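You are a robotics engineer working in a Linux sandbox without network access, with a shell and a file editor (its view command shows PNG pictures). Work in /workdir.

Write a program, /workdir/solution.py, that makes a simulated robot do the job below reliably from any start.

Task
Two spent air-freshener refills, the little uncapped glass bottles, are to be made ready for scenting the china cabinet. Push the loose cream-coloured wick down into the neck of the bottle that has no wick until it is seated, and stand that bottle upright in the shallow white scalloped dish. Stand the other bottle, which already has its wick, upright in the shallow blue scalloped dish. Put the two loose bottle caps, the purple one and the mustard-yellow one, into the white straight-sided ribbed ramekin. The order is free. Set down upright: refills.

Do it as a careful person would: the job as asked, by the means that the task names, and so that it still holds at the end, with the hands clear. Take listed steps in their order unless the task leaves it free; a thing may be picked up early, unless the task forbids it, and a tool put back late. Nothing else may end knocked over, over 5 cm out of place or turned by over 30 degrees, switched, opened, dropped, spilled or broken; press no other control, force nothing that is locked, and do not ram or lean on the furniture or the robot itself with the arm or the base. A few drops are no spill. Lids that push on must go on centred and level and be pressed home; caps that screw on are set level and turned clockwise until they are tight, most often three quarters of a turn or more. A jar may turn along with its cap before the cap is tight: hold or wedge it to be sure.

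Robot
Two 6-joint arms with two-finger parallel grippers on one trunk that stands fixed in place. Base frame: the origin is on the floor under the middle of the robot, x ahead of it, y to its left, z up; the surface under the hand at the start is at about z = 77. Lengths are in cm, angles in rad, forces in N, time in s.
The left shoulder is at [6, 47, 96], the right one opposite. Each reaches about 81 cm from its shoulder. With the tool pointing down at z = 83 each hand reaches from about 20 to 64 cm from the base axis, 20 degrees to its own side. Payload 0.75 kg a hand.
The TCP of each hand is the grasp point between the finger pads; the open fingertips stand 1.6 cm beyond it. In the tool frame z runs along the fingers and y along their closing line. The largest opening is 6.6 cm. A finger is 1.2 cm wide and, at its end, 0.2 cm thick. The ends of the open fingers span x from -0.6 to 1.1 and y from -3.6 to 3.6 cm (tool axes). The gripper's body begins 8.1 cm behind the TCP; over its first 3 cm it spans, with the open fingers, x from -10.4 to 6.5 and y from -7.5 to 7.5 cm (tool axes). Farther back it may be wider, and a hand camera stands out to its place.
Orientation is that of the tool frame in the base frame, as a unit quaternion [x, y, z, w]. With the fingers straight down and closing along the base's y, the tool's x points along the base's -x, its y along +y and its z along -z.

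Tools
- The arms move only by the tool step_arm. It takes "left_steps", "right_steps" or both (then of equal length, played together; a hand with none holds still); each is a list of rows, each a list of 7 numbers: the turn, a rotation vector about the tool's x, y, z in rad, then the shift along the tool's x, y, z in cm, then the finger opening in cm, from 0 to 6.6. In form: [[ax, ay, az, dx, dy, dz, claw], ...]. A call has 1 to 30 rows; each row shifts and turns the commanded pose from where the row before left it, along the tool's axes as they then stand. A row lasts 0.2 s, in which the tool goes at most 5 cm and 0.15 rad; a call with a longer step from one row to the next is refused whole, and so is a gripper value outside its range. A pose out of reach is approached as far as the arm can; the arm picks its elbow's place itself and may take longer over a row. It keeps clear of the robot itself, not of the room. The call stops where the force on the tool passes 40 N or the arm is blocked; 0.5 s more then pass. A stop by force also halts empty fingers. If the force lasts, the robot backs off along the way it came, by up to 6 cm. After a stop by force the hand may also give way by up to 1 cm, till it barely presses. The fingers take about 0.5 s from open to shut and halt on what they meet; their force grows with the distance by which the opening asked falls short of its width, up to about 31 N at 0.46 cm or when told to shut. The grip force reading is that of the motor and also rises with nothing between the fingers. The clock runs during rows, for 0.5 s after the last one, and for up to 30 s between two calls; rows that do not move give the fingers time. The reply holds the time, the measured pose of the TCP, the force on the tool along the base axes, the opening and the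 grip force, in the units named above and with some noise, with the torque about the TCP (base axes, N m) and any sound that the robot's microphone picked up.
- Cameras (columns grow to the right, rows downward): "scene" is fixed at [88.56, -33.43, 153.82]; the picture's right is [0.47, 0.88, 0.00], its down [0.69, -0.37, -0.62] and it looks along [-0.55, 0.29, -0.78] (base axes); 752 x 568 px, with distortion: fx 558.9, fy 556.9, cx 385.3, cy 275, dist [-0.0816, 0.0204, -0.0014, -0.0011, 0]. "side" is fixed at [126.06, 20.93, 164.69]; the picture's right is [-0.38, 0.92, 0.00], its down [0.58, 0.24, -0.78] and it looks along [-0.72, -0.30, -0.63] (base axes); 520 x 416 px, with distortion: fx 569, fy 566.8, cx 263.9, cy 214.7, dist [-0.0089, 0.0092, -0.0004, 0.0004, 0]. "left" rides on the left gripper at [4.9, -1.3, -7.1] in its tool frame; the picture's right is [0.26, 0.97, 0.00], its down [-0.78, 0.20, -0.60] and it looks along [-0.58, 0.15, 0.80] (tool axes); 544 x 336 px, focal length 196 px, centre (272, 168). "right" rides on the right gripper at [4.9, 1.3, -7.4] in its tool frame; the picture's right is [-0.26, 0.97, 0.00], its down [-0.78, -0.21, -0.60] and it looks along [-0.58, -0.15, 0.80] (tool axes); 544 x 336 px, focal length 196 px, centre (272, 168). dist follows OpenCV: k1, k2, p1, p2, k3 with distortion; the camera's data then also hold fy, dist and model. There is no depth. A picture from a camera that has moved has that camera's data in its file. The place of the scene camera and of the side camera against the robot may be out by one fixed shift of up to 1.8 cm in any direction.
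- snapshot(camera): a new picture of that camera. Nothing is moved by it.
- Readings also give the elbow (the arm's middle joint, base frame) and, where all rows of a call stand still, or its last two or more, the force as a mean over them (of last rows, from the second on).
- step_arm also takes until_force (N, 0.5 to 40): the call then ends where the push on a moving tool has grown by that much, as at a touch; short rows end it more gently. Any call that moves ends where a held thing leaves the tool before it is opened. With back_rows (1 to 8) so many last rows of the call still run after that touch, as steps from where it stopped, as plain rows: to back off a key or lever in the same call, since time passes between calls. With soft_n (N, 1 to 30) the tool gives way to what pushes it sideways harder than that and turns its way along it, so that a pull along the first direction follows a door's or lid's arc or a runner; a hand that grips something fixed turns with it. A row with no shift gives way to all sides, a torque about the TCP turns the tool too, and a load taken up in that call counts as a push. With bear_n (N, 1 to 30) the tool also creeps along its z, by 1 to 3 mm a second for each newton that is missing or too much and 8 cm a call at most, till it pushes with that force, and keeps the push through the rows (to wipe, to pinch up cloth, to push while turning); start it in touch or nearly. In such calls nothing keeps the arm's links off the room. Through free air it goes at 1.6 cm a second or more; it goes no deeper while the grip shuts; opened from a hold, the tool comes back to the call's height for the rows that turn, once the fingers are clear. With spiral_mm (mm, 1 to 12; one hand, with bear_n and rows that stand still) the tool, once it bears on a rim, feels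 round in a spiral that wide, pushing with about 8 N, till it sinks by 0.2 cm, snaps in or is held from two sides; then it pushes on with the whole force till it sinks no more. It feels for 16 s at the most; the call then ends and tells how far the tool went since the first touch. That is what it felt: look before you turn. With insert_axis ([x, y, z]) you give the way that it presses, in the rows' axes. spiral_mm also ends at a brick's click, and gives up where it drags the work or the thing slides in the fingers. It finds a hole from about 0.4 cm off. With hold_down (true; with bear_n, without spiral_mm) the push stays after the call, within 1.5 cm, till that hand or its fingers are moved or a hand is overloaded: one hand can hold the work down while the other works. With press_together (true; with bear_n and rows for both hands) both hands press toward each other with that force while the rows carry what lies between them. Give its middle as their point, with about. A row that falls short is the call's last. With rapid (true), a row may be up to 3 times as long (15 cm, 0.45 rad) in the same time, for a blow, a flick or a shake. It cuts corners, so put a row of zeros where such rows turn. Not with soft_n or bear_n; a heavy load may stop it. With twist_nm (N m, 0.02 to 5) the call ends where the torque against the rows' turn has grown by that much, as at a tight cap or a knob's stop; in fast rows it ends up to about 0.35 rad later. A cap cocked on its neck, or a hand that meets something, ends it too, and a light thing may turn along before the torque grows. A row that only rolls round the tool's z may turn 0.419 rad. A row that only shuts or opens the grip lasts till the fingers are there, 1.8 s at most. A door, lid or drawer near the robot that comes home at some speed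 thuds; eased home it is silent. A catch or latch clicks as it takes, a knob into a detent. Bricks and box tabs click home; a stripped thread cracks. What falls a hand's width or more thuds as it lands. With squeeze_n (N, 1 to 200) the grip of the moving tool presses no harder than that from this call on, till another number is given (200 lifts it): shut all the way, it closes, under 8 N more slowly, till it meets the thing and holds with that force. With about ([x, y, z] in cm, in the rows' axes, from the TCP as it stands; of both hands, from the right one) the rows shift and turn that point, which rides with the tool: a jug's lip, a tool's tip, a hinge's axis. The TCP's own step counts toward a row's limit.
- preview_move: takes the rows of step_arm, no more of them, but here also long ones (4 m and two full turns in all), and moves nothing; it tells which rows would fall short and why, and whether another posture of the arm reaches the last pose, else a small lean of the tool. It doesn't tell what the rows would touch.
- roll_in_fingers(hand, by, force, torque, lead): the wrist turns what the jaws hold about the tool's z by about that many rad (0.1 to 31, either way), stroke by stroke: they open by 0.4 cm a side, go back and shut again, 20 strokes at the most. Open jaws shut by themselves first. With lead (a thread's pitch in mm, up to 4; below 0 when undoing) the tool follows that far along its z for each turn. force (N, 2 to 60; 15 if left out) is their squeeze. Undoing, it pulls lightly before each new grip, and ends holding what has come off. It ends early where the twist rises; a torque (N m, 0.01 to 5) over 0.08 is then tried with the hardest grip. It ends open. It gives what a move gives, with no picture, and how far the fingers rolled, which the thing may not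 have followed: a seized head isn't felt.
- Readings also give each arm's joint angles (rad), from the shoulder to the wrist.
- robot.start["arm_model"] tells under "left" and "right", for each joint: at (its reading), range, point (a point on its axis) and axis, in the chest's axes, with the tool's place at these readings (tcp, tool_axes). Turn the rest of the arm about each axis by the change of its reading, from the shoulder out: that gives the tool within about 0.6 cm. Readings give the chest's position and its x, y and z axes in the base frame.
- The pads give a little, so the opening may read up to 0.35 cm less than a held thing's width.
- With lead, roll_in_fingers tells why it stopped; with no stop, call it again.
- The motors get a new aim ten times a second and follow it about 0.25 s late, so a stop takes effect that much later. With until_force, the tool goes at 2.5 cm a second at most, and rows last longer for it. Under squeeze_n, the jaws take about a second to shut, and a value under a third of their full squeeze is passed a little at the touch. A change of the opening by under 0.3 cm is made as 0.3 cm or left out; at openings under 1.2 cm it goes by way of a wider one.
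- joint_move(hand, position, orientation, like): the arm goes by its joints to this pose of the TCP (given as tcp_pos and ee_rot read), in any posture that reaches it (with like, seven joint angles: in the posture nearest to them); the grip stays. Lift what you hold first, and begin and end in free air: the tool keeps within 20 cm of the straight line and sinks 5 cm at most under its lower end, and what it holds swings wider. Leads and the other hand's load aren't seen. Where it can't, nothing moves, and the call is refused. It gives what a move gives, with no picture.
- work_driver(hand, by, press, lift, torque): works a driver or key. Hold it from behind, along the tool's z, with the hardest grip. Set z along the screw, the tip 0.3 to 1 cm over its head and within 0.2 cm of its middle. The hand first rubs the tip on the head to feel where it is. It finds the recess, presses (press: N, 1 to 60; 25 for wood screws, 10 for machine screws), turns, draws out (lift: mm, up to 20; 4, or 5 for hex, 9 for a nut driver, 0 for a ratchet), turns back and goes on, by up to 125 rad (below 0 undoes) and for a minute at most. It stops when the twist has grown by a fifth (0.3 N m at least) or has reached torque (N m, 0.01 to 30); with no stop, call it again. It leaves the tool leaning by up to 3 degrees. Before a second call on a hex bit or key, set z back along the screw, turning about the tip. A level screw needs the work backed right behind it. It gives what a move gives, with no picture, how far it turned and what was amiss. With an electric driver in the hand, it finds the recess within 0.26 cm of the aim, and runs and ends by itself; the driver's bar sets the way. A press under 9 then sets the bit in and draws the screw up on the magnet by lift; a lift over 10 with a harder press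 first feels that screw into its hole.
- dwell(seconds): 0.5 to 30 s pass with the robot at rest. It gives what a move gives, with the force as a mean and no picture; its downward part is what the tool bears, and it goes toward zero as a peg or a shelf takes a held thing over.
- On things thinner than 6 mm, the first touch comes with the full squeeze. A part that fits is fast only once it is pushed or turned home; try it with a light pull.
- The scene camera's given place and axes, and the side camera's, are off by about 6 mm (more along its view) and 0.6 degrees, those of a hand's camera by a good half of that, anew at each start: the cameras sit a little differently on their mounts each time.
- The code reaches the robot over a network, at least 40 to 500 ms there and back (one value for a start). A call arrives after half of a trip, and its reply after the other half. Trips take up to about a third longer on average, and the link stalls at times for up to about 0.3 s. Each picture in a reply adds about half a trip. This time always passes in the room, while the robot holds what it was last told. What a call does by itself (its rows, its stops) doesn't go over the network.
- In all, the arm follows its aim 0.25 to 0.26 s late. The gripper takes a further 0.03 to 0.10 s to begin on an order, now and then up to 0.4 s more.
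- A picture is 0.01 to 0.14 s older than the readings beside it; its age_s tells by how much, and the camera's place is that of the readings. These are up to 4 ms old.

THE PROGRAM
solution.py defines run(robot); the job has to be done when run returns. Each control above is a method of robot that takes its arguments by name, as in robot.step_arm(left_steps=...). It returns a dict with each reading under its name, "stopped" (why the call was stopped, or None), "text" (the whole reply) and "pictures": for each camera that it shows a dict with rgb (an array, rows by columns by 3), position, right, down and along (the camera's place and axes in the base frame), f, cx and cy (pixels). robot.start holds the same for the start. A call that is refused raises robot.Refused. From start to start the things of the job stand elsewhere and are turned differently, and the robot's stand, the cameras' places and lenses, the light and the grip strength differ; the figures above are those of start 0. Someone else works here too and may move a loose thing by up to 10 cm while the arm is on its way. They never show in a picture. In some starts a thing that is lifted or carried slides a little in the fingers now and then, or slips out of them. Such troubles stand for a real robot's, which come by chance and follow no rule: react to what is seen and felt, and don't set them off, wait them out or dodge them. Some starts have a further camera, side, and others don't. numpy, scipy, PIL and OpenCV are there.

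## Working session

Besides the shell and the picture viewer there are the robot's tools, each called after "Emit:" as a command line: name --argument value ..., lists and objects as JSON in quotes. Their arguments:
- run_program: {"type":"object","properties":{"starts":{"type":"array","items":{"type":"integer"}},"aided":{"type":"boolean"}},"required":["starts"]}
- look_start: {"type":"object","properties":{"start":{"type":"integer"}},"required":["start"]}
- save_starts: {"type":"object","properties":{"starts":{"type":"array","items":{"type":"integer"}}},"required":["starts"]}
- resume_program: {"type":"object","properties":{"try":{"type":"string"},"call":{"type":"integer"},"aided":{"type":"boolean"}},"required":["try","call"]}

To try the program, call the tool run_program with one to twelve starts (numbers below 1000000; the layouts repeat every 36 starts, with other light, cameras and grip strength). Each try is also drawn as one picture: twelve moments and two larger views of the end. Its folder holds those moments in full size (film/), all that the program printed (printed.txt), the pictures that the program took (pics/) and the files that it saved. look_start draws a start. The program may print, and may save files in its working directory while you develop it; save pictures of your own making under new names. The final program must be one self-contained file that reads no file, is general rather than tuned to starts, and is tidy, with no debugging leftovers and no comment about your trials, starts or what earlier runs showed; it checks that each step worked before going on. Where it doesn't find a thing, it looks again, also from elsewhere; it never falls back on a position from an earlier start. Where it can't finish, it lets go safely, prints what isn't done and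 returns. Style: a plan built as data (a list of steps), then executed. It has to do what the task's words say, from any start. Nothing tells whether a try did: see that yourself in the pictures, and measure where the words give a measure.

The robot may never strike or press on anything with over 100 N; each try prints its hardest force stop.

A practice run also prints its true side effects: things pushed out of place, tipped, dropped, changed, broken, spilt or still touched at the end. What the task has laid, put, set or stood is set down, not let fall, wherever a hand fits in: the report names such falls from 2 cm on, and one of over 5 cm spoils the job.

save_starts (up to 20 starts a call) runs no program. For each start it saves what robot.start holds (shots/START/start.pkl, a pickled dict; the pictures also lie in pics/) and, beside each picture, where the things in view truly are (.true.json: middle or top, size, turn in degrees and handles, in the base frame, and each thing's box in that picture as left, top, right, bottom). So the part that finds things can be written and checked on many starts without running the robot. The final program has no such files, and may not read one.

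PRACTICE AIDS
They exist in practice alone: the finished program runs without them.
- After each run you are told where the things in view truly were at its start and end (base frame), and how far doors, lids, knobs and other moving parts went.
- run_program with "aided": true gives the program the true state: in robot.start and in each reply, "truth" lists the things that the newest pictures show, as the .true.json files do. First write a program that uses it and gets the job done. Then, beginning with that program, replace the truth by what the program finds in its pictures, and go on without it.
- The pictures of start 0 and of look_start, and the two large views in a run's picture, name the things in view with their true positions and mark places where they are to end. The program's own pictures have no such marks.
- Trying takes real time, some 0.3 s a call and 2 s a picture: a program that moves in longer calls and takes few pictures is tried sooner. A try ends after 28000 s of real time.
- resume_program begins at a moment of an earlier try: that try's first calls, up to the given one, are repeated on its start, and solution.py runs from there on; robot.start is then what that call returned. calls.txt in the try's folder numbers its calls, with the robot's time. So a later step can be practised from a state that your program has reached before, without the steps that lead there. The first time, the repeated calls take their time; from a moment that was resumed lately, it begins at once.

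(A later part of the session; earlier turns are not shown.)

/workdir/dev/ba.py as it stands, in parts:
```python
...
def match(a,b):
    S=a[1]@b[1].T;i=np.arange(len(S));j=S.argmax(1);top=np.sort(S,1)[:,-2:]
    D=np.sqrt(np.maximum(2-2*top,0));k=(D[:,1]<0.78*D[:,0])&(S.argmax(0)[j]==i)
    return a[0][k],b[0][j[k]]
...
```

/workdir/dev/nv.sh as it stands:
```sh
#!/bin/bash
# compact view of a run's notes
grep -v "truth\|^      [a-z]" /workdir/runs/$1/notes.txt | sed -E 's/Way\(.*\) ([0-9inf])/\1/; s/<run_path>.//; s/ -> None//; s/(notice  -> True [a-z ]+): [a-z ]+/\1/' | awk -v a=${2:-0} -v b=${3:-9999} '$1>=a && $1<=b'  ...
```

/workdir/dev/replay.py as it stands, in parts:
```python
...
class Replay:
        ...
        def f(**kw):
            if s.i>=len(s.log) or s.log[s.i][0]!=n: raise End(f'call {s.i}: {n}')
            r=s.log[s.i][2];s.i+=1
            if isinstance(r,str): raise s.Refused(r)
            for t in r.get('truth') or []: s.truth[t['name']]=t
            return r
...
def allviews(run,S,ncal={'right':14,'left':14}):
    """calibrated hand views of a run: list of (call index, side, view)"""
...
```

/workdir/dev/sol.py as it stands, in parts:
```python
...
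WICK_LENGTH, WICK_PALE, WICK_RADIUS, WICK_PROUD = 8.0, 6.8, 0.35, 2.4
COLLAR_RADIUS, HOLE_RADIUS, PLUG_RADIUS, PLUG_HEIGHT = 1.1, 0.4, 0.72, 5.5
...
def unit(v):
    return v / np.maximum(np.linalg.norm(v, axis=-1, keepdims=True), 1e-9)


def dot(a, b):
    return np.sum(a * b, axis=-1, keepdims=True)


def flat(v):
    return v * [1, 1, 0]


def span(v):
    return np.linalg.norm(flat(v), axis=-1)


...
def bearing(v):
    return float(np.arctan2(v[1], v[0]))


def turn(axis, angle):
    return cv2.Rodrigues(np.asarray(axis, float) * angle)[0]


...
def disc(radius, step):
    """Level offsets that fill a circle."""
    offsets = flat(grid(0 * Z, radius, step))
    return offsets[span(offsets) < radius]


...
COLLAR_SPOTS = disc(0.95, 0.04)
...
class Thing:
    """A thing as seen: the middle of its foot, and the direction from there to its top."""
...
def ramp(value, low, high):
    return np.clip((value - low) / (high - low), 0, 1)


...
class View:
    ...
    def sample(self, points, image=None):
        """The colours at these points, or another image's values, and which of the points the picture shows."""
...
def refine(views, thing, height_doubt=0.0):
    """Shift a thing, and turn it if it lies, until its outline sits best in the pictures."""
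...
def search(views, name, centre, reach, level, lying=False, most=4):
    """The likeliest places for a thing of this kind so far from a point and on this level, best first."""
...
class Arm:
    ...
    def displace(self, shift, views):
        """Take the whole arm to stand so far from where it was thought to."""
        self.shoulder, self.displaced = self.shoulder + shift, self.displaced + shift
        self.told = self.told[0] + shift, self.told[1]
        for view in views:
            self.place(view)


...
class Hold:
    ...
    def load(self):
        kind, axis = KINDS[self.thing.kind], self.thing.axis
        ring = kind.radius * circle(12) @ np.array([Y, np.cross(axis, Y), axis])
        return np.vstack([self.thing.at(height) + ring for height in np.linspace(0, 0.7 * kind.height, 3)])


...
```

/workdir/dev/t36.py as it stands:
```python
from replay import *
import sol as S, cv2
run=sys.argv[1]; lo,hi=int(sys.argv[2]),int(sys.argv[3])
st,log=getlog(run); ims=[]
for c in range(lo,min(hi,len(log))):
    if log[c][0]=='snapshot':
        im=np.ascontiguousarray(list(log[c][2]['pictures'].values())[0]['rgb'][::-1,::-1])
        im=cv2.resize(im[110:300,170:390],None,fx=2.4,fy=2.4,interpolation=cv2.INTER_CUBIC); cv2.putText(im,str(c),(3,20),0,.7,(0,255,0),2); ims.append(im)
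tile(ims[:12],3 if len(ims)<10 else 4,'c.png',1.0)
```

```bash
cd /workdir/dev; ./nv.sh 020_start32 0 900 230 | grep -v " grip \|best_way\|slid_bottle\|let_go" | grep -v " lower " | sed -n '1,200p' | cut -c1-220 | awk '$1>330'
```

```text
339 take  yellow cap op 2.41 foot [1.39 0.   2.66] tilt 0.54 q [-0.94  0.76  1.3  -0.54  0.73  1.06]
342 notice  -> True ramekin[57.01  6.71 76.91] sc 0.98
365 notice  -> True yellow cap[57.49  7.47 77.71] sc 0.58
365 carry  yellow cap left 0.55 ramekin
370 notice  -> True wicked bottle[ 46.18 -13.45  77.05] sc 1.12 proud
387 take  wicked bottle op 4.00 foot [ 1.16 -0.    2.01] tilt 0.55 q [ 0.87  0.64  1.58 -0.7   0.78  1.54]
390 notice  -> True blue dish[40.33  7.62 76.9 ] sc 0.89
413 notice  -> True wicked bottle[40.46  7.88 77.3 ] sc 0.92 proud
413 carry  wicked bottle right 0.55 blue dish
417 notice  -> True bare bottle[ 43.3  -24.58  79.02][0.96 0.2  0.18] sc 0.56
430 take  bare bottle op 4.06 foot [2.43 0.   1.71] tilt 1.05 q [0.46 0.95 0.95 0.12 1.73 0.25]
455 notice  -> True bare bottle[ 47.42 -23.84  77.  ] sc 1.33
455 carry  bare bottle right 1.05 bottle[ 46.97 -23.97  77.  ] sc 0.56
459 notice  -> True wick[ 42.36 -17.6   77.54][-0.99  0.17  0.  ] sc 0.96
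481 take  wick op 0.48 foot [ 3.7  -0.15  3.69] tilt 1.05 q [ 0.97  0.47  1.96 -0.83  0.66 -1.36]
485 notice  -> True bare bottle[ 47.31 -24.07  77.  ] sc 0.81
491 wick_slide  -> 0.36 
491 aim  -> [ 0.87  0.48  2.06 -1.61  0.89  2.43] bottle[ 47.32 -24.09  77.08] sc 0.99
510 dab  -> True [-1.12  0.74  0.  ] MISS -1.27 0.44 offset 0.00 0.00 model 0.01 -0.05 z -0.35 bottle [ 47.32 -24.09  77.08] true wick [47.0, -24.5, 87.1] t1 bottle [47.1, -24.6, 80.1] t0
528 dab  -> True [-0.57  0.74  0.  ] MISS -0.73 0.58 offset 1.02 -0.36 model 0.93 -0.38 z -0.14 bottle [ 47.32 -24.09  77.08] true wick [47.8, -25.1, 87.1] t1 bottle [47.1, -24.6, 80.1] t0
533 dab TROUBLE the bare bottle is no longer under the wick
533 thread TROUBLE the bare bottle is no longer under the wick
533 MAKE SAFE Trouble: the bare bottle is no longer under the wick
608 survey right unseen set()
612 notice  -> True wick[ 42.49 -17.4   77.56][-0.99  0.16  0.  ] sc 0.96
635 take  wick op 0.50 foot [ 3.68 -0.18  3.71] tilt 1.04 q [ 0.97  0.47  1.96 -0.84  0.65 -1.35]
639 notice  -> True bare bottle[ 47.36 -24.08  77.06] sc 1.15
645 wick_slide  -> 0.32 
645 aim  -> [ 0.87  0.48  2.06 -1.6   0.88  2.42] bottle[ 47.35 -24.07  77.08] sc 0.99
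663 dab  -> True [-0.7   0.57  0.  ] MISS -0.82 0.38 offset 0.00 0.00 model -0.11 0.11 z -0.34 bottle [ 47.35 -24.07  77.08] true wick [47.0, -24.3, 87.1] t1 bottle [47.1, -24.6, 80.1] t0
681 dab  -> True [-0.42  0.68  0.  ] MISS -0.57 0.56 offset 0.65 -0.31 model 0.57 -0.17 z -0.17 bottle [ 47.35 -24.07  77.08] true wick [47.5, -24.8, 87.1] t1 bottle [47.1, -24.6, 80.1] t0
699 dab  -> True [-0.56  0.72  0.  ] MISS -0.71 0.57 offset 1.11 -0.76 model 1.05 -0.55 z -0.10 bottle [ 47.35 -24.07  77.08] true wick [47.9, -25.3, 87.1] t1 bottle [47.1, -24.6, 80.1] t0
704 dab TROUBLE the bare bottle is no longer under the wick
704 thread TROUBLE the bare bottle is no longer under the wick
704 MAKE SAFE Trouble: the bare bottle is no longer under the wick
779 survey right unseen set()
783 notice  -> True wick[ 42.73 -17.3   77.54][-0.99  0.15  0.  ] sc 0.96
805 take  wick op 0.48 foot [ 3.71 -0.13  3.69] tilt 1.05 q [ 0.97  0.47  1.95 -0.83  0.65 -1.37]
809 notice  -> True bare bottle[ 47.35 -23.98  77.04] sc 0.87
815 wick_slide  -> 0.34 
815 aim  -> [ 0.87  0.48  2.06 -1.61  0.89  2.43] bottle[ 47.39 -24.03  77.07] sc 0.99
834 dab  -> True [-1.15  0.65  0.  ] MISS -1.28 0.35 offset 0.00 0.00 model -0.05 -0.05 z -0.36 bottle [ 47.39 -24.03  77.07] true wick [47.0, -24.5, 87.1] t0 bottle [47.1, -24.6, 80.1] t0
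853 dab  -> True [-0.54  0.72  0.  ] MISS -0.70 0.57 offset 1.02 -0.29 model 0.96 -0.24 z -0.17 bottle [ 47.39 -24.03  77.07] true wick [47.9, -24.9, 87.1] t0 bottle [47.1, -24.6, 80.1] t0
858 dab TROUBLE the bare bottle is no longer under the wick
858 thread TROUBLE the bare bottle is no longer under the wick
858 MAKE SAFE Trouble: the bare bottle is no longer under the wick
```

```bash
cd /workdir/dev; sed -i 's/im\[110:300,170:390\],None,fx=2.4,fy=2.4/im[130:336,170:390],None,fx=2.4,fy=2.4/' t36.py; python t36.py 020_start32 486 534
```

```text
(no output)
```

View /workdir/view/c.png

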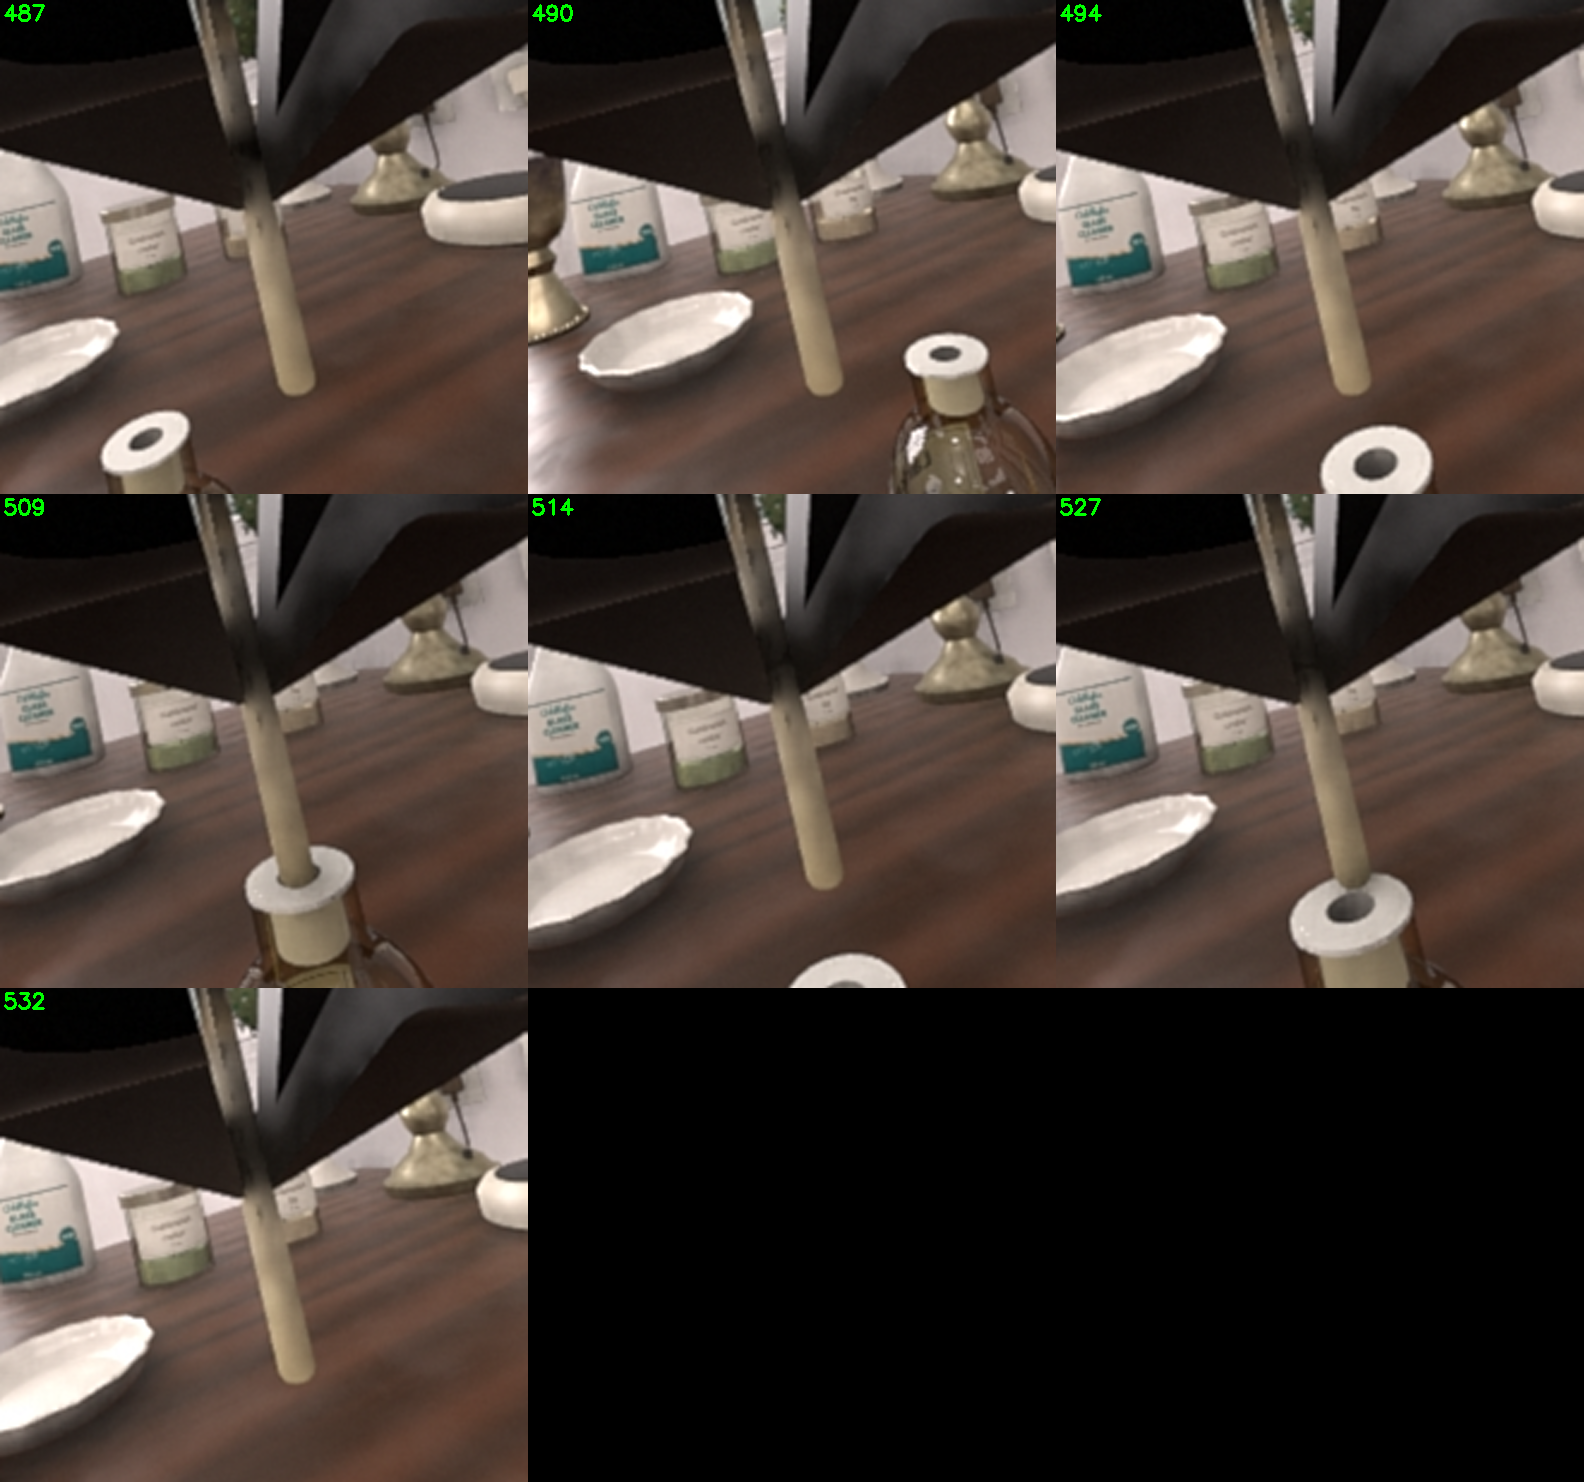

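```bash
cd /workdir/dev; cat > t39.py <<'EOF'
"""collect the dabs"""
from replay import *
import sol as S, re, os
for run in sys.argv[1:]:
    L=open(f'/workdir/runs/{run}/notes.txt').read().split('\n')
    if not any(' dab ' in l for l in L) or os.path.exists(f'/tmp/dabs_{run}.pkl'): continue
    A,V,R=allviews(run,S); d=[l for l in L if re.match(r'\d+ displace',l)]
    if d and int(d[0].split()[0])<60:
        A['right'].displace(np.array([float(x) for x in re.search(r'\[(.*?)\]',d[0]).group(1).split()]),[v for _,h,v in V if h=='right'])
    V=[(i,v) for i,h,v in V if h=='right']; D=[]
    for k,l in enumerate(L):
        if re.match(r'\d+ aim  ->',l):
            e=int(l.split()[0]); aim=[v for i,v in V if i<e][-2:]
        m=re.match(r'(\d+) dab  -> (\w+) \[(.*?)\].* z (\S+) bottle \[(.*?)\] true wick (\[.*?\]) t(\S+) bottle (\[.*?\])',l)
        if m:
            e=int(m.group(1)); vs=[v for i,v in V if i<e][-2:]; f=lambda s:np.array([float(x) for x in s.split()])
            nxt=[x for x in L[k+1:] if re.match(r'\d+ (dab|thread) ',x)][0]
            D.append(dict(run=run,call=e,aim=aim,bare=vs[0],view=vs[1],met=m.group(2)=='True',old=f(m.group(3)),z=float(m.group(4)),foot=f(m.group(5)),true=np.array(eval(m.group(6)))-eval(m.group(8)),tilt=float(m.group(7)),went=' thread  ->' in nxt))
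    for x in D:
        for v in x['aim']+[x['bare'],x['view']]: v.grains={}; v.rgb=None
    pickle.dump(D,open(f'/tmp/dabs_{run}.pkl','wb')); print(run,len(D),flush=True)
EOF
cd /workdir/runs; R=$(ls -d 012* 013* 014* 016* 018* 019* 020*); cd ../dev; (python t39.py $(echo $R | tr ' ' '\n' | sed -n '1~2p') > /tmp/a.txt 2>&1 &); python t39.py $(echo $R | tr ' ' '\n' | sed -n '2~2p') 2>&1 | tr '\n' ' '; sleep 30; cat /tmp/a.txt | tr '\n' ' '
```

```text
012_start10 0 012_start12 0 013_start5 1 014_start13 2 014_start16 2 014_start18 2 018_start23 5 018_start26 1 018_start28 2 019_start23 5 019_start29 1 019_start31 2 019_start34 2 020_start29 2 020_start31 2 020_start34 2 012_start1 0 012_start11 0 012_start33 0 013_start33 9 014_start15 11 014_start17 1 014_start8 2 018_start19 2 018_start22 2 018_start24 3 018_start27 2 019_start21 3 019_start24 2 019_start30 2 019_start32 2 019_start35 5 020_start30 2 020_start32 15 020_start35 2 
```

```bash
cd /workdir/dev; cat > t40.py <<'EOF'
"""compare ways of reading the miss"""
from sol import *
import pickle,glob
np.set_printoptions(suppress=True,precision=2,linewidth=200)
D=[d for f in sorted(glob.glob('/tmp/dabs_*.pkl')) for d in pickle.load(open(f,'rb'))]
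def fit(rgb,eye,basis,seen):
    rays = unit(COLLAR_SPOTS - eye)
    def misfit(tip):
        beyond, aside = dot(COLLAR_SPOTS - tip, rays), np.cross(rays, tip - eye)[:, 2:]
        stripe = ramp(abs(aside), WICK_RADIUS + 0.06, WICK_RADIUS - 0.1)
        wick = stripe * ramp(beyond + np.sqrt(np.maximum((WICK_RADIUS - 0.02) ** 2 - aside ** 2, 0)), -0.15, 0.15)
        parts = [(stripe - wick) * basis[0]] + [(1 - wick) * b for b in basis] + [wick * aside * np.ones(3)] + [wick * tint for tint in np.eye(3)]
        parts = np.reshape(np.array(parts)[:,seen], (len(parts), -1)).T; y=rgb[seen].ravel()
        A=parts.T @ parts; A[0,0]*=1.3
        shares = np.linalg.lstsq(A, parts.T @ y, rcond=None)[0]
        return np.sum((parts @ shares - y) ** 2)
    tip = min(disc(1.25, 0.1), key=misfit)
    tip = min(tip + disc(0.12, 0.015), key=misfit)
    behind = -1.35 * unit(eye)
    return (tip if misfit(tip) < 0.7 * misfit(behind) else behind), misfit(tip)/misfit(behind)
E={k:[] for k in 'old aim both syn'.split()}
for d in D:
    b0=Thing('bottle',d['foot'],Z); v=d['view']; b=refine([v],b0,0.3); rgb,seen=v.sample(b.top+COLLAR_SPOTS); eye=flat(v.position-b.top)
    T=[]
    for a in d['aim']:
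        ba=refine([a],b0,0.3); R=turn(Z,bearing(a.position-ba.top)-bearing(eye)); s,sn=a.sample(ba.top+COLLAR_SPOTS@R.T); T.append((ba.score,s,sn.mean()))
    best=max(T,key=lambda t:t[0]+t[2])
    col=np.median(rgb[span(COLLAR_SPOTS)>0.6],axis=0); far=-unit(eye); al=COLLAR_SPOTS@far; sd=COLLAR_SPOTS@np.cross(Z,far)
    hole=ramp(np.hypot(al/1.05,sd),HOLE_RADIUS+0.12,HOLE_RADIUS-0.08)[:,None]
    res=dict(old=(d['old'],0),aim=fit(rgb,eye,[best[1]],seen),both=fit(rgb,eye,[(T[0][1]+T[1][1])/2],seen),syn=fit(rgb,eye,[col*(1-0.65*hole)],seen))
    out='%s %4d %s z%5.2f t%.0f sc%.2f %.2f/%.2f %.2f/%.2f true %s'%(d['run'].ljust(11),d['call'],'M' if d['met'] else '-',d['z'],d['tilt'],b.score,T[0][0],T[0][2],T[1][0],T[1][2],d['true'][:2])
    for k,(t,r) in res.items():
        out+=' | %5.2f %5.2f'%(t[0],t[1])+(' r%.2f'%r if r else ''); E[k].append(span(t-d['true']))
    print(out,'IN' if d['went'] else '',flush=True)
for k,e in E.items(): e=np.array(e); print(k,np.median(e),np.percentile(e,90),(e>0.4).sum(),len(e))
EOF
python t40.py
```

```text
013_start33  101 M z-0.22 t1 sc0.82 1.00/1.00 1.00/1.00 true [0.  0.3] | -0.02  0.37 | -0.14  0.31 r0.12 | -0.09  0.34 r0.11 | -0.09  0.34 r0.10 
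013_start33  121 M z-0.01 t1 sc0.84 1.00/1.00 1.00/1.00 true [0.  0.1] |  0.03  0.20 | -0.00  0.17 r0.16 |  0.16  0.28 r0.16 |  0.18  0.29 r0.13 
013_start33  132 M z 1.30 t1 sc0.98 1.00/1.00 1.00/1.00 true [-0.1  0. ] |  1.11  0.77 |  1.11  0.77 r0.86 |  1.11  0.77 r0.85 |  1.11  0.77 r0.89 
013_start33  156 - z-0.94 t1 sc0.78 1.00/1.00 1.00/1.00 true [-0.9 -0.4] | -0.18 -0.06 | -0.36  0.05 r0.04 | -0.35  0.05 r0.04 | -0.35  0.05 r0.04 
013_start33  185 - z-0.70 t2 sc0.94 1.00/1.00 1.00/1.00 true [-0.6 -0.1] |  0.47  0.70 |  0.54  0.78 r0.29 |  0.54  0.78 r0.24 |  0.52  0.77 r0.24 
013_start33  208 M z 0.15 t1 sc0.69 1.00/1.00 1.00/1.00 true [-0.8 -0.7] | -1.02 -0.82 | -0.81 -0.59 r0.04 | -0.82 -0.61 r0.03 | -0.72 -0.53 r0.05 
013_start33  230 M z 0.01 t1 sc0.75 1.00/1.00 1.00/1.00 true [-0.1  0.3] | -0.26  0.30 | -0.12  0.25 r0.16 | -0.04  0.31 r0.17 | -0.04  0.31 r0.14 
013_start33  252 M z-0.01 t2 sc0.85 1.00/1.00 1.00/1.00 true [0.2 0.2] |  0.13  0.21 | -0.04  0.09 r0.15 | -0.04  0.09 r0.16 |  0.08  0.18 r0.13 
013_start33  276 - z-0.81 t2 sc0.75 1.00/1.00 1.00/1.00 true [0.1 0.2] | -0.02  0.11 |  0.01  0.12 r0.14 |  0.04  0.14 r0.15 |  0.05  0.15 r0.13 IN
013_start5   141 M z-0.20 t1 sc0.85 0.98/1.00 0.97/1.00 true [-0.1 -0.1] | -0.02 -0.08 | -0.02 -0.12 r0.21 | -0.04 -0.12 r0.23 | -0.12 -0.05 r0.27 IN
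014_start13  330 M z-0.10 t0 sc0.79 0.98/1.00 0.98/1.00 true [-0.1  0.3] | -0.02  0.24 |  0.01  0.22 r0.22 |  0.03  0.22 r0.18 | -0.02  0.22 r0.21 
014_start13  348 M z-0.04 t0 sc0.79 0.98/1.00 0.98/1.00 true [-0.1  0. ] | -0.08  0.04 |  0.07 -0.03 r0.30 |  0.04 -0.02 r0.24 | -0.08  0.05 r0.23 IN
014_start15  323 M z-0.25 t0 sc0.73 0.98/1.00 0.98/1.00 true [-0.1  0.4] | -0.16  0.49 | -0.16  0.49 r0.24 | -0.16  0.49 r0.25 | -0.16  0.48 r0.26 
014_start15  341 M z-0.10 t0 sc0.84 0.98/1.00 0.98/1.00 true [ 0.  -0.1] |  0.03 -0.29 |  0.06 -0.29 r0.29 |  0.06 -0.30 r0.34 |  0.07 -0.29 r0.27 
014_start15  359 M z-0.09 t0 sc0.80 0.98/1.00 0.98/1.00 true [-0.1  0.2] |  0.06  0.11 |  0.21  0.01 r0.28 |  0.24 -0.02 r0.32 |  0.15  0.04 r0.27 
014_start15  376 M z-0.02 t1 sc0.76 0.98/1.00 0.98/1.00 true [-0.2  0.2] | -0.14  0.13 |  0.07 -0.03 r0.23 |  0.10 -0.06 r0.26 | -0.02  0.02 r0.19 
014_start15  393 M z-0.01 t0 sc0.82 0.98/1.00 0.98/1.00 true [-0.1 -0.1] | -0.09 -0.20 | -0.06 -0.22 r0.30 | -0.05 -0.23 r0.35 | -0.05 -0.23 r0.31 
014_start15  410 M z-0.02 t1 sc0.82 0.98/1.00 0.98/1.00 true [0.  0.2] |  0.13  0.11 |  0.28 -0.00 r0.25 |  0.31 -0.03 r0.28 |  0.23  0.02 r0.26 
014_start15  427 M z-0.01 t0 sc0.83 0.98/1.00 0.98/1.00 true [-0.1  0. ] | -0.15 -0.12 | -0.08 -0.13 r0.34 | -0.09 -0.13 r0.39 | -0.12 -0.10 r0.34 
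014_start15  444 M z-0.00 t1 sc0.79 0.98/1.00 0.98/1.00 true [0.  0.2] |  0.01  0.25 |  0.08  0.21 r0.31 |  0.05  0.22 r0.35 |  0.15  0.14 r0.24 
014_start15  461 M z 0.01 t0 sc0.85 0.98/1.00 0.98/1.00 true [-0.1 -0.1] |  0.08 -0.25 |  0.14 -0.28 r0.31 |  0.14 -0.29 r0.38 |  0.11 -0.26 r0.29 
014_start15  478 M z-0.02 t1 sc0.79 0.98/1.00 0.98/1.00 true [-0.2  0.2] | -0.12  0.24 | -0.10  0.24 r0.22 | -0.10  0.24 r0.25 | -0.09  0.21 r0.21 
014_start15  502 - z-1.42 t1 sc0.77 0.98/1.00 0.98/1.00 true [-0.1 -0.1] | -0.16 -0.03 | -0.07 -0.09 r0.27 | -0.06 -0.12 r0.29 | -0.16 -0.03 r0.30 IN
014_start16  233 M z-0.38 t0 sc0.84 1.00/1.00 0.99/1.00 true [-0.2 -0.2] | -0.22 -0.17 | -0.19 -0.14 r0.15 | -0.19 -0.14 r0.17 | -0.19 -0.14 r0.19 
014_start16  253 M z-0.20 t0 sc0.87 1.00/1.00 0.99/1.00 true [0. 0.] | -0.03  0.07 |  0.01  0.13 r0.10 |  0.01  0.13 r0.10 |  0.09  0.26 r0.13 IN
014_start17  244 M z-0.33 t1 sc0.85 0.95/1.00 0.89/1.00 true [-0.1 -0.1] | -0.00  0.03 |  0.04  0.07 r0.15 |  0.07  0.11 r0.17 |  0.11  0.16 r0.21 IN
014_start18  237 M z-0.18 t1 sc0.87 0.94/1.00 1.00/1.00 true [0.  0.1] | -0.06  0.28 | -0.03  0.30 r0.12 | -0.03  0.30 r0.10 | -0.03  0.31 r0.13 
014_start18  255 M z-0.09 t1 sc0.86 0.94/1.00 1.00/1.00 true [ 0.  -0.1] | -0.05  0.01 | -0.00  0.11 r0.15 | -0.02  0.10 r0.16 | -0.02  0.10 r0.19 IN
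014_start8   232 M z-0.31 t1 sc0.57 0.99/1.00 0.80/1.00 true [-0.3  0.3] | -0.28  0.27 | -0.26  0.27 r0.20 | -0.26  0.27 r0.21 | -0.23  0.25 r0.28 
014_start8   250 M z-0.14 t0 sc0.64 0.99/1.00 0.80/1.00 true [-0.1  0. ] |  0.10  0.02 | -0.01 -0.03 r0.20 |  0.04 -0.05 r0.17 |  0.04 -0.05 r0.24 IN
018_start19  292 M z-0.26 t0 sc0.82 0.99/1.00 0.98/1.00 true [-0.1  0.2] | -0.01  0.17 |  0.17  0.04 r0.23 |  0.17  0.04 r0.23 |  0.06  0.10 r0.21 
018_start19  310 M z-0.13 t0 sc0.81 0.99/1.00 0.98/1.00 true [-0.1  0. ] |  0.04 -0.02 |  0.11 -0.06 r0.20 |  0.16 -0.09 r0.22 | -0.00  0.01 r0.24 IN
018_start22  342 M z-0.26 t0 sc0.78 0.99/1.00 0.99/1.00 true [-0.2  0.1] | -0.21  0.10 | -0.19  0.08 r0.21 | -0.16  0.07 r0.24 | -0.19  0.08 r0.25 
018_start22  361 M z-0.41 t0 sc0.83 0.99/1.00 0.99/1.00 true [-0.1 -0.1] | -0.08 -0.05 | -0.06 -0.06 r0.22 | -0.03 -0.08 r0.26 | -0.09 -0.05 r0.30 IN
018_start23  506 M z-0.34 t0 sc0.68 0.99/1.00 0.98/1.00 true [-0.4  0.1] | -1.22  0.51 | -1.19  0.48 r0.13 | -1.18  0.47 r0.13 | -1.24  0.50 r0.15 
018_start23  525 M z-0.17 t0 sc0.87 0.99/1.00 0.98/1.00 true [ 0.5 -0.2] |  0.44 -0.16 |  0.47 -0.15 r0.23 |  0.48 -0.16 r0.25 |  0.48 -0.16 r0.28 
018_start23  543 M z-0.09 t1 sc0.84 0.99/1.00 0.98/1.00 true [ 0.2 -0.1] |  0.37 -0.15 |  0.35 -0.12 r0.31 |  0.37 -0.13 r0.34 |  0.37 -0.13 r0.28 
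018_start23  560 M z-0.04 t1 sc0.81 0.99/1.00 0.98/1.00 true [0. 0.] | -0.11  0.07 |  0.08 -0.00 r0.24 |  0.12 -0.03 r0.24 | -0.03  0.04 r0.28 
018_start23  584 - z-1.55 t1 sc0.76 0.99/1.00 0.98/1.00 true [-0.1 -0.1] | -0.18 -0.02 | -0.15 -0.03 r0.27 | -0.12 -0.06 r0.26 | -0.21 -0.02 r0.29 IN
018_start24  336 M z-0.24 t1 sc0.83 0.99/1.00 0.99/1.00 true [-0.2  0.1] | -0.14  0.20 | -0.03  0.12 r0.22 | -0.03  0.12 r0.22 | -0.03  0.12 r0.24 
018_start24  354 M z-0.09 t1 sc0.83 0.99/1.00 0.99/1.00 true [-0.2  0. ] | -0.12 -0.02 | -0.12 -0.05 r0.24 | -0.12 -0.05 r0.24 | -0.13 -0.03 r0.28 
018_start24  372 M z-0.42 t1 sc0.82 0.99/1.00 0.99/1.00 true [-0.1  0. ] | -0.06  0.02 | -0.02 -0.02 r0.27 | -0.02 -0.02 r0.26 | -0.02 -0.02 r0.31 IN
018_start26  240 - z-1.23 t1 sc0.79 0.94/1.00 0.96/1.00 true [-0.1  0. ] | -0.08 -0.01 |  0.01  0.16 r0.12 | -0.02  0.13 r0.12 | -0.09 -0.01 r0.21 IN
018_start27  373 M z-0.27 t1 sc0.72 1.00/1.00 0.93/1.00 true [-0.3  0. ] | -0.19  0.10 | -0.16  0.11 r0.07 | -0.16  0.11 r0.09 | -0.04  0.21 r0.09 
018_start27  398 - z-1.47 t0 sc0.59 1.00/1.00 0.93/1.00 true [-0.2  0. ] | -0.09 -0.00 | -0.06  0.01 r0.10 |  0.06  0.11 r0.11 |  0.11  0.14 r0.11 IN
018_start28  234 M z-0.23 t0 sc0.85 0.93/1.00 0.99/1.00 true [-0.1  0. ] | -0.16  0.08 | -0.13  0.07 r0.17 | -0.03  0.31 r0.13 | -0.02  0.36 r0.13 
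018_start28  258 - z-1.30 t0 sc0.73 0.93/1.00 0.99/1.00 true [0. 0.] | -0.03 -0.03 |  0.02  0.18 r0.18 |  0.02  0.18 r0.16 | -0.03  0.05 r0.22 IN
019_start21  234 M z-0.64 t1 sc0.47 0.83/1.00 0.74/1.00 true [-0.1  0.1] | -0.38  0.20 |  0.06  0.02 r0.30 |  0.18 -0.02 r0.29 |  0.31 -0.05 r0.34 
019_start21  251 M z-0.33 t1 sc0.47 0.83/1.00 0.74/1.00 true [-0.1  0. ] | -0.38  0.18 |  0.06  0.02 r0.31 |  0.19 -0.02 r0.29 |  0.37 -0.06 r0.34 
019_start21  400 - z-1.31 t1 sc0.69 0.84/1.00 0.75/1.00 true [0. 0.] | -0.19 -0.06 | -0.12 -0.06 r0.14 | -0.13 -0.06 r0.13 | -0.15 -0.06 r0.18 IN
019_start23  481 M z-0.29 t0 sc0.65 0.99/1.00 0.98/1.00 true [-0.4  0.1] | -1.25  0.48 | -1.12  0.41 r0.13 | -1.14  0.41 r0.15 | -1.14  0.41 r0.15 
019_start23  499 M z-0.17 t1 sc0.87 0.99/1.00 0.98/1.00 true [ 0.6 -0.2] |  0.36 -0.19 |  0.42 -0.20 r0.22 |  0.36 -0.18 r0.27 |  0.41 -0.20 r0.29 
019_start23  517 M z-0.07 t1 sc0.84 0.99/1.00 0.98/1.00 true [0.3 0. ] |  0.36 -0.09 |  0.35 -0.08 r0.26 |  0.39 -0.10 r0.36 |  0.36 -0.09 r0.28 
019_start23  534 M z-0.05 t1 sc0.81 0.99/1.00 0.98/1.00 true [0. 0.] | -0.13  0.07 |  0.01 -0.02 r0.30 |  0.10 -0.06 r0.33 | -0.15  0.05 r0.33 
019_start23  558 - z-1.45 t1 sc0.79 0.99/1.00 0.98/1.00 true [-0.1 -0.1] | -0.21 -0.02 | -0.19 -0.06 r0.35 | -0.14 -0.09 r0.38 | -0.26 -0.03 r0.38 IN
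019_start24  327 M z-0.26 t0 sc0.75 1.00/1.00 0.87/1.00 true [0.  0.1] | -0.15  0.07 |  0.06  0.19 r0.26 |  0.06  0.19 r0.25 |  0.06  0.18 r0.27 
019_start24  352 - z-1.39 t0 sc0.72 1.00/1.00 0.87/1.00 true [-0.1 -0.1] | -0.16 -0.15 | -0.16 -0.08 r0.25 | -0.16 -0.08 r0.25 | -0.16 -0.09 r0.26 IN
019_start29  343 - z-1.36 t1 sc0.68 0.98/1.00 0.93/1.00 true [-0.1  0.1] | -0.06 -0.02 | -0.06  0.04 r0.21 | -0.05  0.05 r0.21 | -0.03  0.07 r0.20 IN
019_start30  234 M z-0.28 t0 sc0.82 0.97/1.00 1.00/1.00 true [-0.2  0.2] | -0.25  0.18 | -0.23  0.20 r0.11 | -0.23  0.20 r0.08 | -0.23  0.20 r0.13 
019_start30  252 M z-0.31 t0 sc0.82 0.97/1.00 1.00/1.00 true [0. 0.] | -0.05 -0.00 | -0.02  0.10 r0.14 | -0.03  0.07 r0.14 | -0.02  0.11 r0.16 IN
019_start31  332 M z-0.21 t1 sc0.82 0.99/1.00 0.98/1.00 true [0.1 0.4] |  0.14  0.42 |  0.17  0.41 r0.20 |  0.15  0.41 r0.22 |  0.18  0.40 r0.18 
019_start31  351 M z-0.12 t1 sc0.82 0.99/1.00 0.98/1.00 true [-0.1  0. ] | -0.08 -0.05 |  0.01 -0.09 r0.17 |  0.05 -0.10 r0.18 | -0.09 -0.06 r0.25 IN
019_start32  327 M z-0.27 t0 sc0.83 0.97/1.00 0.99/1.00 true [-0.1  0.1] | -0.20  0.13 | -0.18  0.18 r0.12 | -0.18  0.18 r0.11 | -0.18  0.18 r0.13 
019_start32  346 M z-0.43 t1 sc0.83 0.97/1.00 0.99/1.00 true [-0.1 -0.1] | -0.06 -0.03 |  0.02  0.16 r0.17 |  0.01  0.13 r0.16 |  0.07  0.25 r0.16 IN
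019_start34  278 M z-0.15 t0 sc0.79 0.99/1.00 0.98/1.00 true [0.  0.3] | -0.11  0.27 | -0.02  0.20 r0.19 | -0.02  0.20 r0.20 | -0.02  0.20 r0.20 
019_start34  302 - z-1.30 t1 sc0.77 0.99/1.00 0.98/1.00 true [-0.1  0. ] | -0.16  0.04 | -0.15  0.02 r0.27 | -0.11 -0.00 r0.29 | -0.19  0.04 r0.29 IN
019_start35  332 - z-1.36 t1 sc0.63 1.00/1.00 0.91/1.00 true [0. 0.] | -0.28 -0.18 | -0.19 -0.05 r0.30 | -0.19 -0.04 r0.30 | -0.19 -0.04 r0.31 
019_start35  345 M z 1.17 t0 sc0.88 1.00/1.00 0.91/1.00 true [0.3 0.2] |  0.65 -0.35 |  0.31  0.28 r0.32 |  0.33  0.30 r0.36 |  0.30  0.27 r0.36 
019_start35  359 M z 0.61 t0 sc0.87 1.00/1.00 0.91/1.00 true [0.2 0.2] |  0.18  0.30 | -0.05  0.05 r0.32 | -0.06  0.04 r0.33 | -0.02  0.08 r0.32 
019_start35  375 M z 0.30 t0 sc0.87 1.00/1.00 0.91/1.00 true [0.1 0.2] |  0.12  0.28 |  0.11  0.28 r0.29 | -0.09  0.08 r0.29 | -0.06  0.09 r0.29 
019_start35  391 M z 0.15 t0 sc0.88 1.00/1.00 0.91/1.00 true [ 0.1 -0.1] |  0.08  0.01 |  0.11  0.04 r0.26 |  0.14  0.08 r0.31 |  0.15  0.10 r0.29 IN
020_start29  598 M z-0.29 t0 sc0.70 0.99/1.00 0.97/1.00 true [-0.3  0.1] | -0.36  0.09 | -0.36  0.08 r0.22 | -0.38  0.08 r0.24 | -0.39  0.10 r0.24 
020_start29  622 - z-1.41 t1 sc0.75 0.99/1.00 0.97/1.00 true [0. 0.] | -0.16  0.07 | -0.16  0.04 r0.23 | -0.15  0.02 r0.25 | -0.19  0.07 r0.24 IN
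020_start30  475 M z-0.12 t0 sc0.84 0.97/1.00 1.00/1.00 true [-0.1  0.1] | -0.15  0.12 | -0.15  0.11 r0.14 | -0.13  0.13 r0.12 | -0.13  0.13 r0.13 
020_start30  499 - z-1.22 t0 sc0.75 0.97/1.00 1.00/1.00 true [0. 0.] | -0.09 -0.14 | -0.08 -0.02 r0.14 | -0.08 -0.04 r0.15 | -0.08 -0.04 r0.16 IN
020_start31  633 M z-0.28 t0 sc0.76 0.97/1.00 0.99/1.00 true [0.  0.2] | -0.05  0.21 | -0.08  0.05 r0.12 | -0.02  0.26 r0.11 | -0.05  0.14 r0.10 
020_start31  657 - z-1.22 t0 sc0.75 0.97/1.00 0.99/1.00 true [-0.1 -0.1] | -0.02 -0.03 | -0.02  0.10 r0.13 | -0.02  0.10 r0.14 | -0.02  0.10 r0.15 IN
020_start32  510 M z-0.35 t1 sc0.82 0.99/1.00 0.99/1.00 true [-0.1  0.1] | -1.12  0.74 | -0.00  0.02 r0.21 |  0.04  0.01 r0.18 |  0.01  0.02 r0.20 
020_start32  528 M z-0.14 t1 sc0.88 0.99/1.00 0.99/1.00 true [ 0.7 -0.5] | -0.57  0.74 |  0.23 -0.36 r0.18 |  0.24 -0.36 r0.19 |  0.26 -0.38 r0.23 
020_start32  663 M z-0.34 t1 sc0.74 0.99/1.00 0.99/1.00 true [-0.1  0.3] | -0.70  0.57 | -0.17  0.31 r0.18 | -0.15  0.30 r0.21 | -0.15  0.30 r0.18 
020_start32  681 M z-0.17 t1 sc0.87 0.99/1.00 0.99/1.00 true [ 0.4 -0.2] | -0.42  0.68 |  0.45 -0.13 r0.18 |  0.45 -0.13 r0.19 |  0.47 -0.15 r0.21 
020_start32  699 M z-0.10 t1 sc0.91 0.99/1.00 0.99/1.00 true [ 0.8 -0.7] | -0.56  0.72 |  0.65 -0.66 r0.33 |  0.70 -0.66 r0.35 |  0.57 -0.65 r0.35 
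020_start32  834 M z-0.36 t0 sc0.83 0.99/1.00 0.99/1.00 true [-0.1  0.1] | -1.15  0.65 |  0.01  0.08 r0.14 |  0.05  0.07 r0.15 |  0.01  0.08 r0.15 
020_start32  853 M z-0.17 t0 sc0.88 0.99/1.00 0.99/1.00 true [ 0.8 -0.3] | -0.54  0.72 |  0.25 -0.25 r0.25 |  0.24 -0.25 r0.27 |  0.28 -0.26 r0.26 
020_start32  987 M z-0.28 t0 sc0.81 0.99/1.00 0.99/1.00 true [0.  0.3] | -0.59  0.54 | -0.06  0.24 r0.24 | -0.06  0.24 r0.23 |  0.18  0.14 r0.20 
020_start32 1005 M z-0.14 t0 sc0.87 0.99/1.00 0.99/1.00 true [ 0.4 -0.1] | -0.20  0.17 |  0.39 -0.12 r0.21 |  0.41 -0.12 r0.22 |  0.44 -0.13 r0.22 
020_start32 1022 M z-0.06 t0 sc0.86 0.99/1.00 0.99/1.00 true [ 0.5 -0.2] | -0.50  0.72 |  0.01 -0.13 r0.19 |  0.02 -0.13 r0.21 |  0.10 -0.16 r0.24 
020_start32 1158 M z-0.32 t1 sc0.77 0.99/1.00 0.99/1.00 true [-0.1  0.3] | -0.15  0.30 | -0.11  0.28 r0.17 | -0.11  0.28 r0.16 | -0.11  0.28 r0.16 
020_start32 1182 - z-1.44 t1 sc0.81 0.99/1.00 0.99/1.00 true [0. 0.] | -1.05  0.78 | -0.13 -0.03 r0.27 | -0.09 -0.05 r0.26 | -0.13 -0.03 r0.31 
020_start32 1195 M z 1.27 t0 sc0.98 0.99/1.00 0.99/1.00 true [ 1.  -0.5] |  1.27 -0.45 |  1.27 -0.45 r0.76 |  1.27 -0.45 r0.82 |  1.27 -0.45 r0.70 
020_start32 1208 M z 0.65 t0 sc0.96 0.99/1.00 0.99/1.00 true [ 0.9 -0.6] | -0.58  0.90 |  0.55 -0.59 r0.64 |  1.28 -0.43 r0.72 |  0.50 -0.59 r0.59 
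020_start32 1223 M z 0.34 t1 sc0.95 0.99/1.00 0.99/1.00 true [ 0.9 -0.5] | -0.52  0.72 |  0.54 -0.55 r0.64 |  0.57 -0.53 r0.70 |  0.48 -0.52 r0.59 
020_start34  670 M z-0.20 t1 sc0.78 0.99/1.00 0.99/1.00 true [-0.1  0.5] | -0.05  0.52 |  0.01  0.50 r0.22 |  0.01  0.50 r0.22 |  0.01  0.50 r0.19 
020_start34  688 M z-0.12 t1 sc0.85 0.99/1.00 0.99/1.00 true [0.  0.1] |  0.04  0.05 |  0.11  0.04 r0.20 |  0.14  0.02 r0.19 |  0.04  0.07 r0.21 IN
020_start35  494 M z-0.15 t1 sc0.88 1.00/1.00 0.92/1.00 true [ 0.2 -0.1] |  0.15  0.01 |  0.17  0.05 r0.24 |  0.20  0.08 r0.29 |  0.21  0.09 r0.25 
020_start35  512 M z-0.08 t1 sc0.86 1.00/1.00 0.92/1.00 true [ 0.  -0.1] |  0.05 -0.00 |  0.11  0.06 r0.28 |  0.11  0.06 r0.32 |  0.11  0.06 r0.31 IN
old 0.11872474881642502 1.2034947270898089 19 96
aim 0.13189201423957786 0.3602100082565477 8 96
both 0.14618501064271694 0.3986640448625004 10 96
syn 0.14171252864934533 0.4134927266580628 12 96
```

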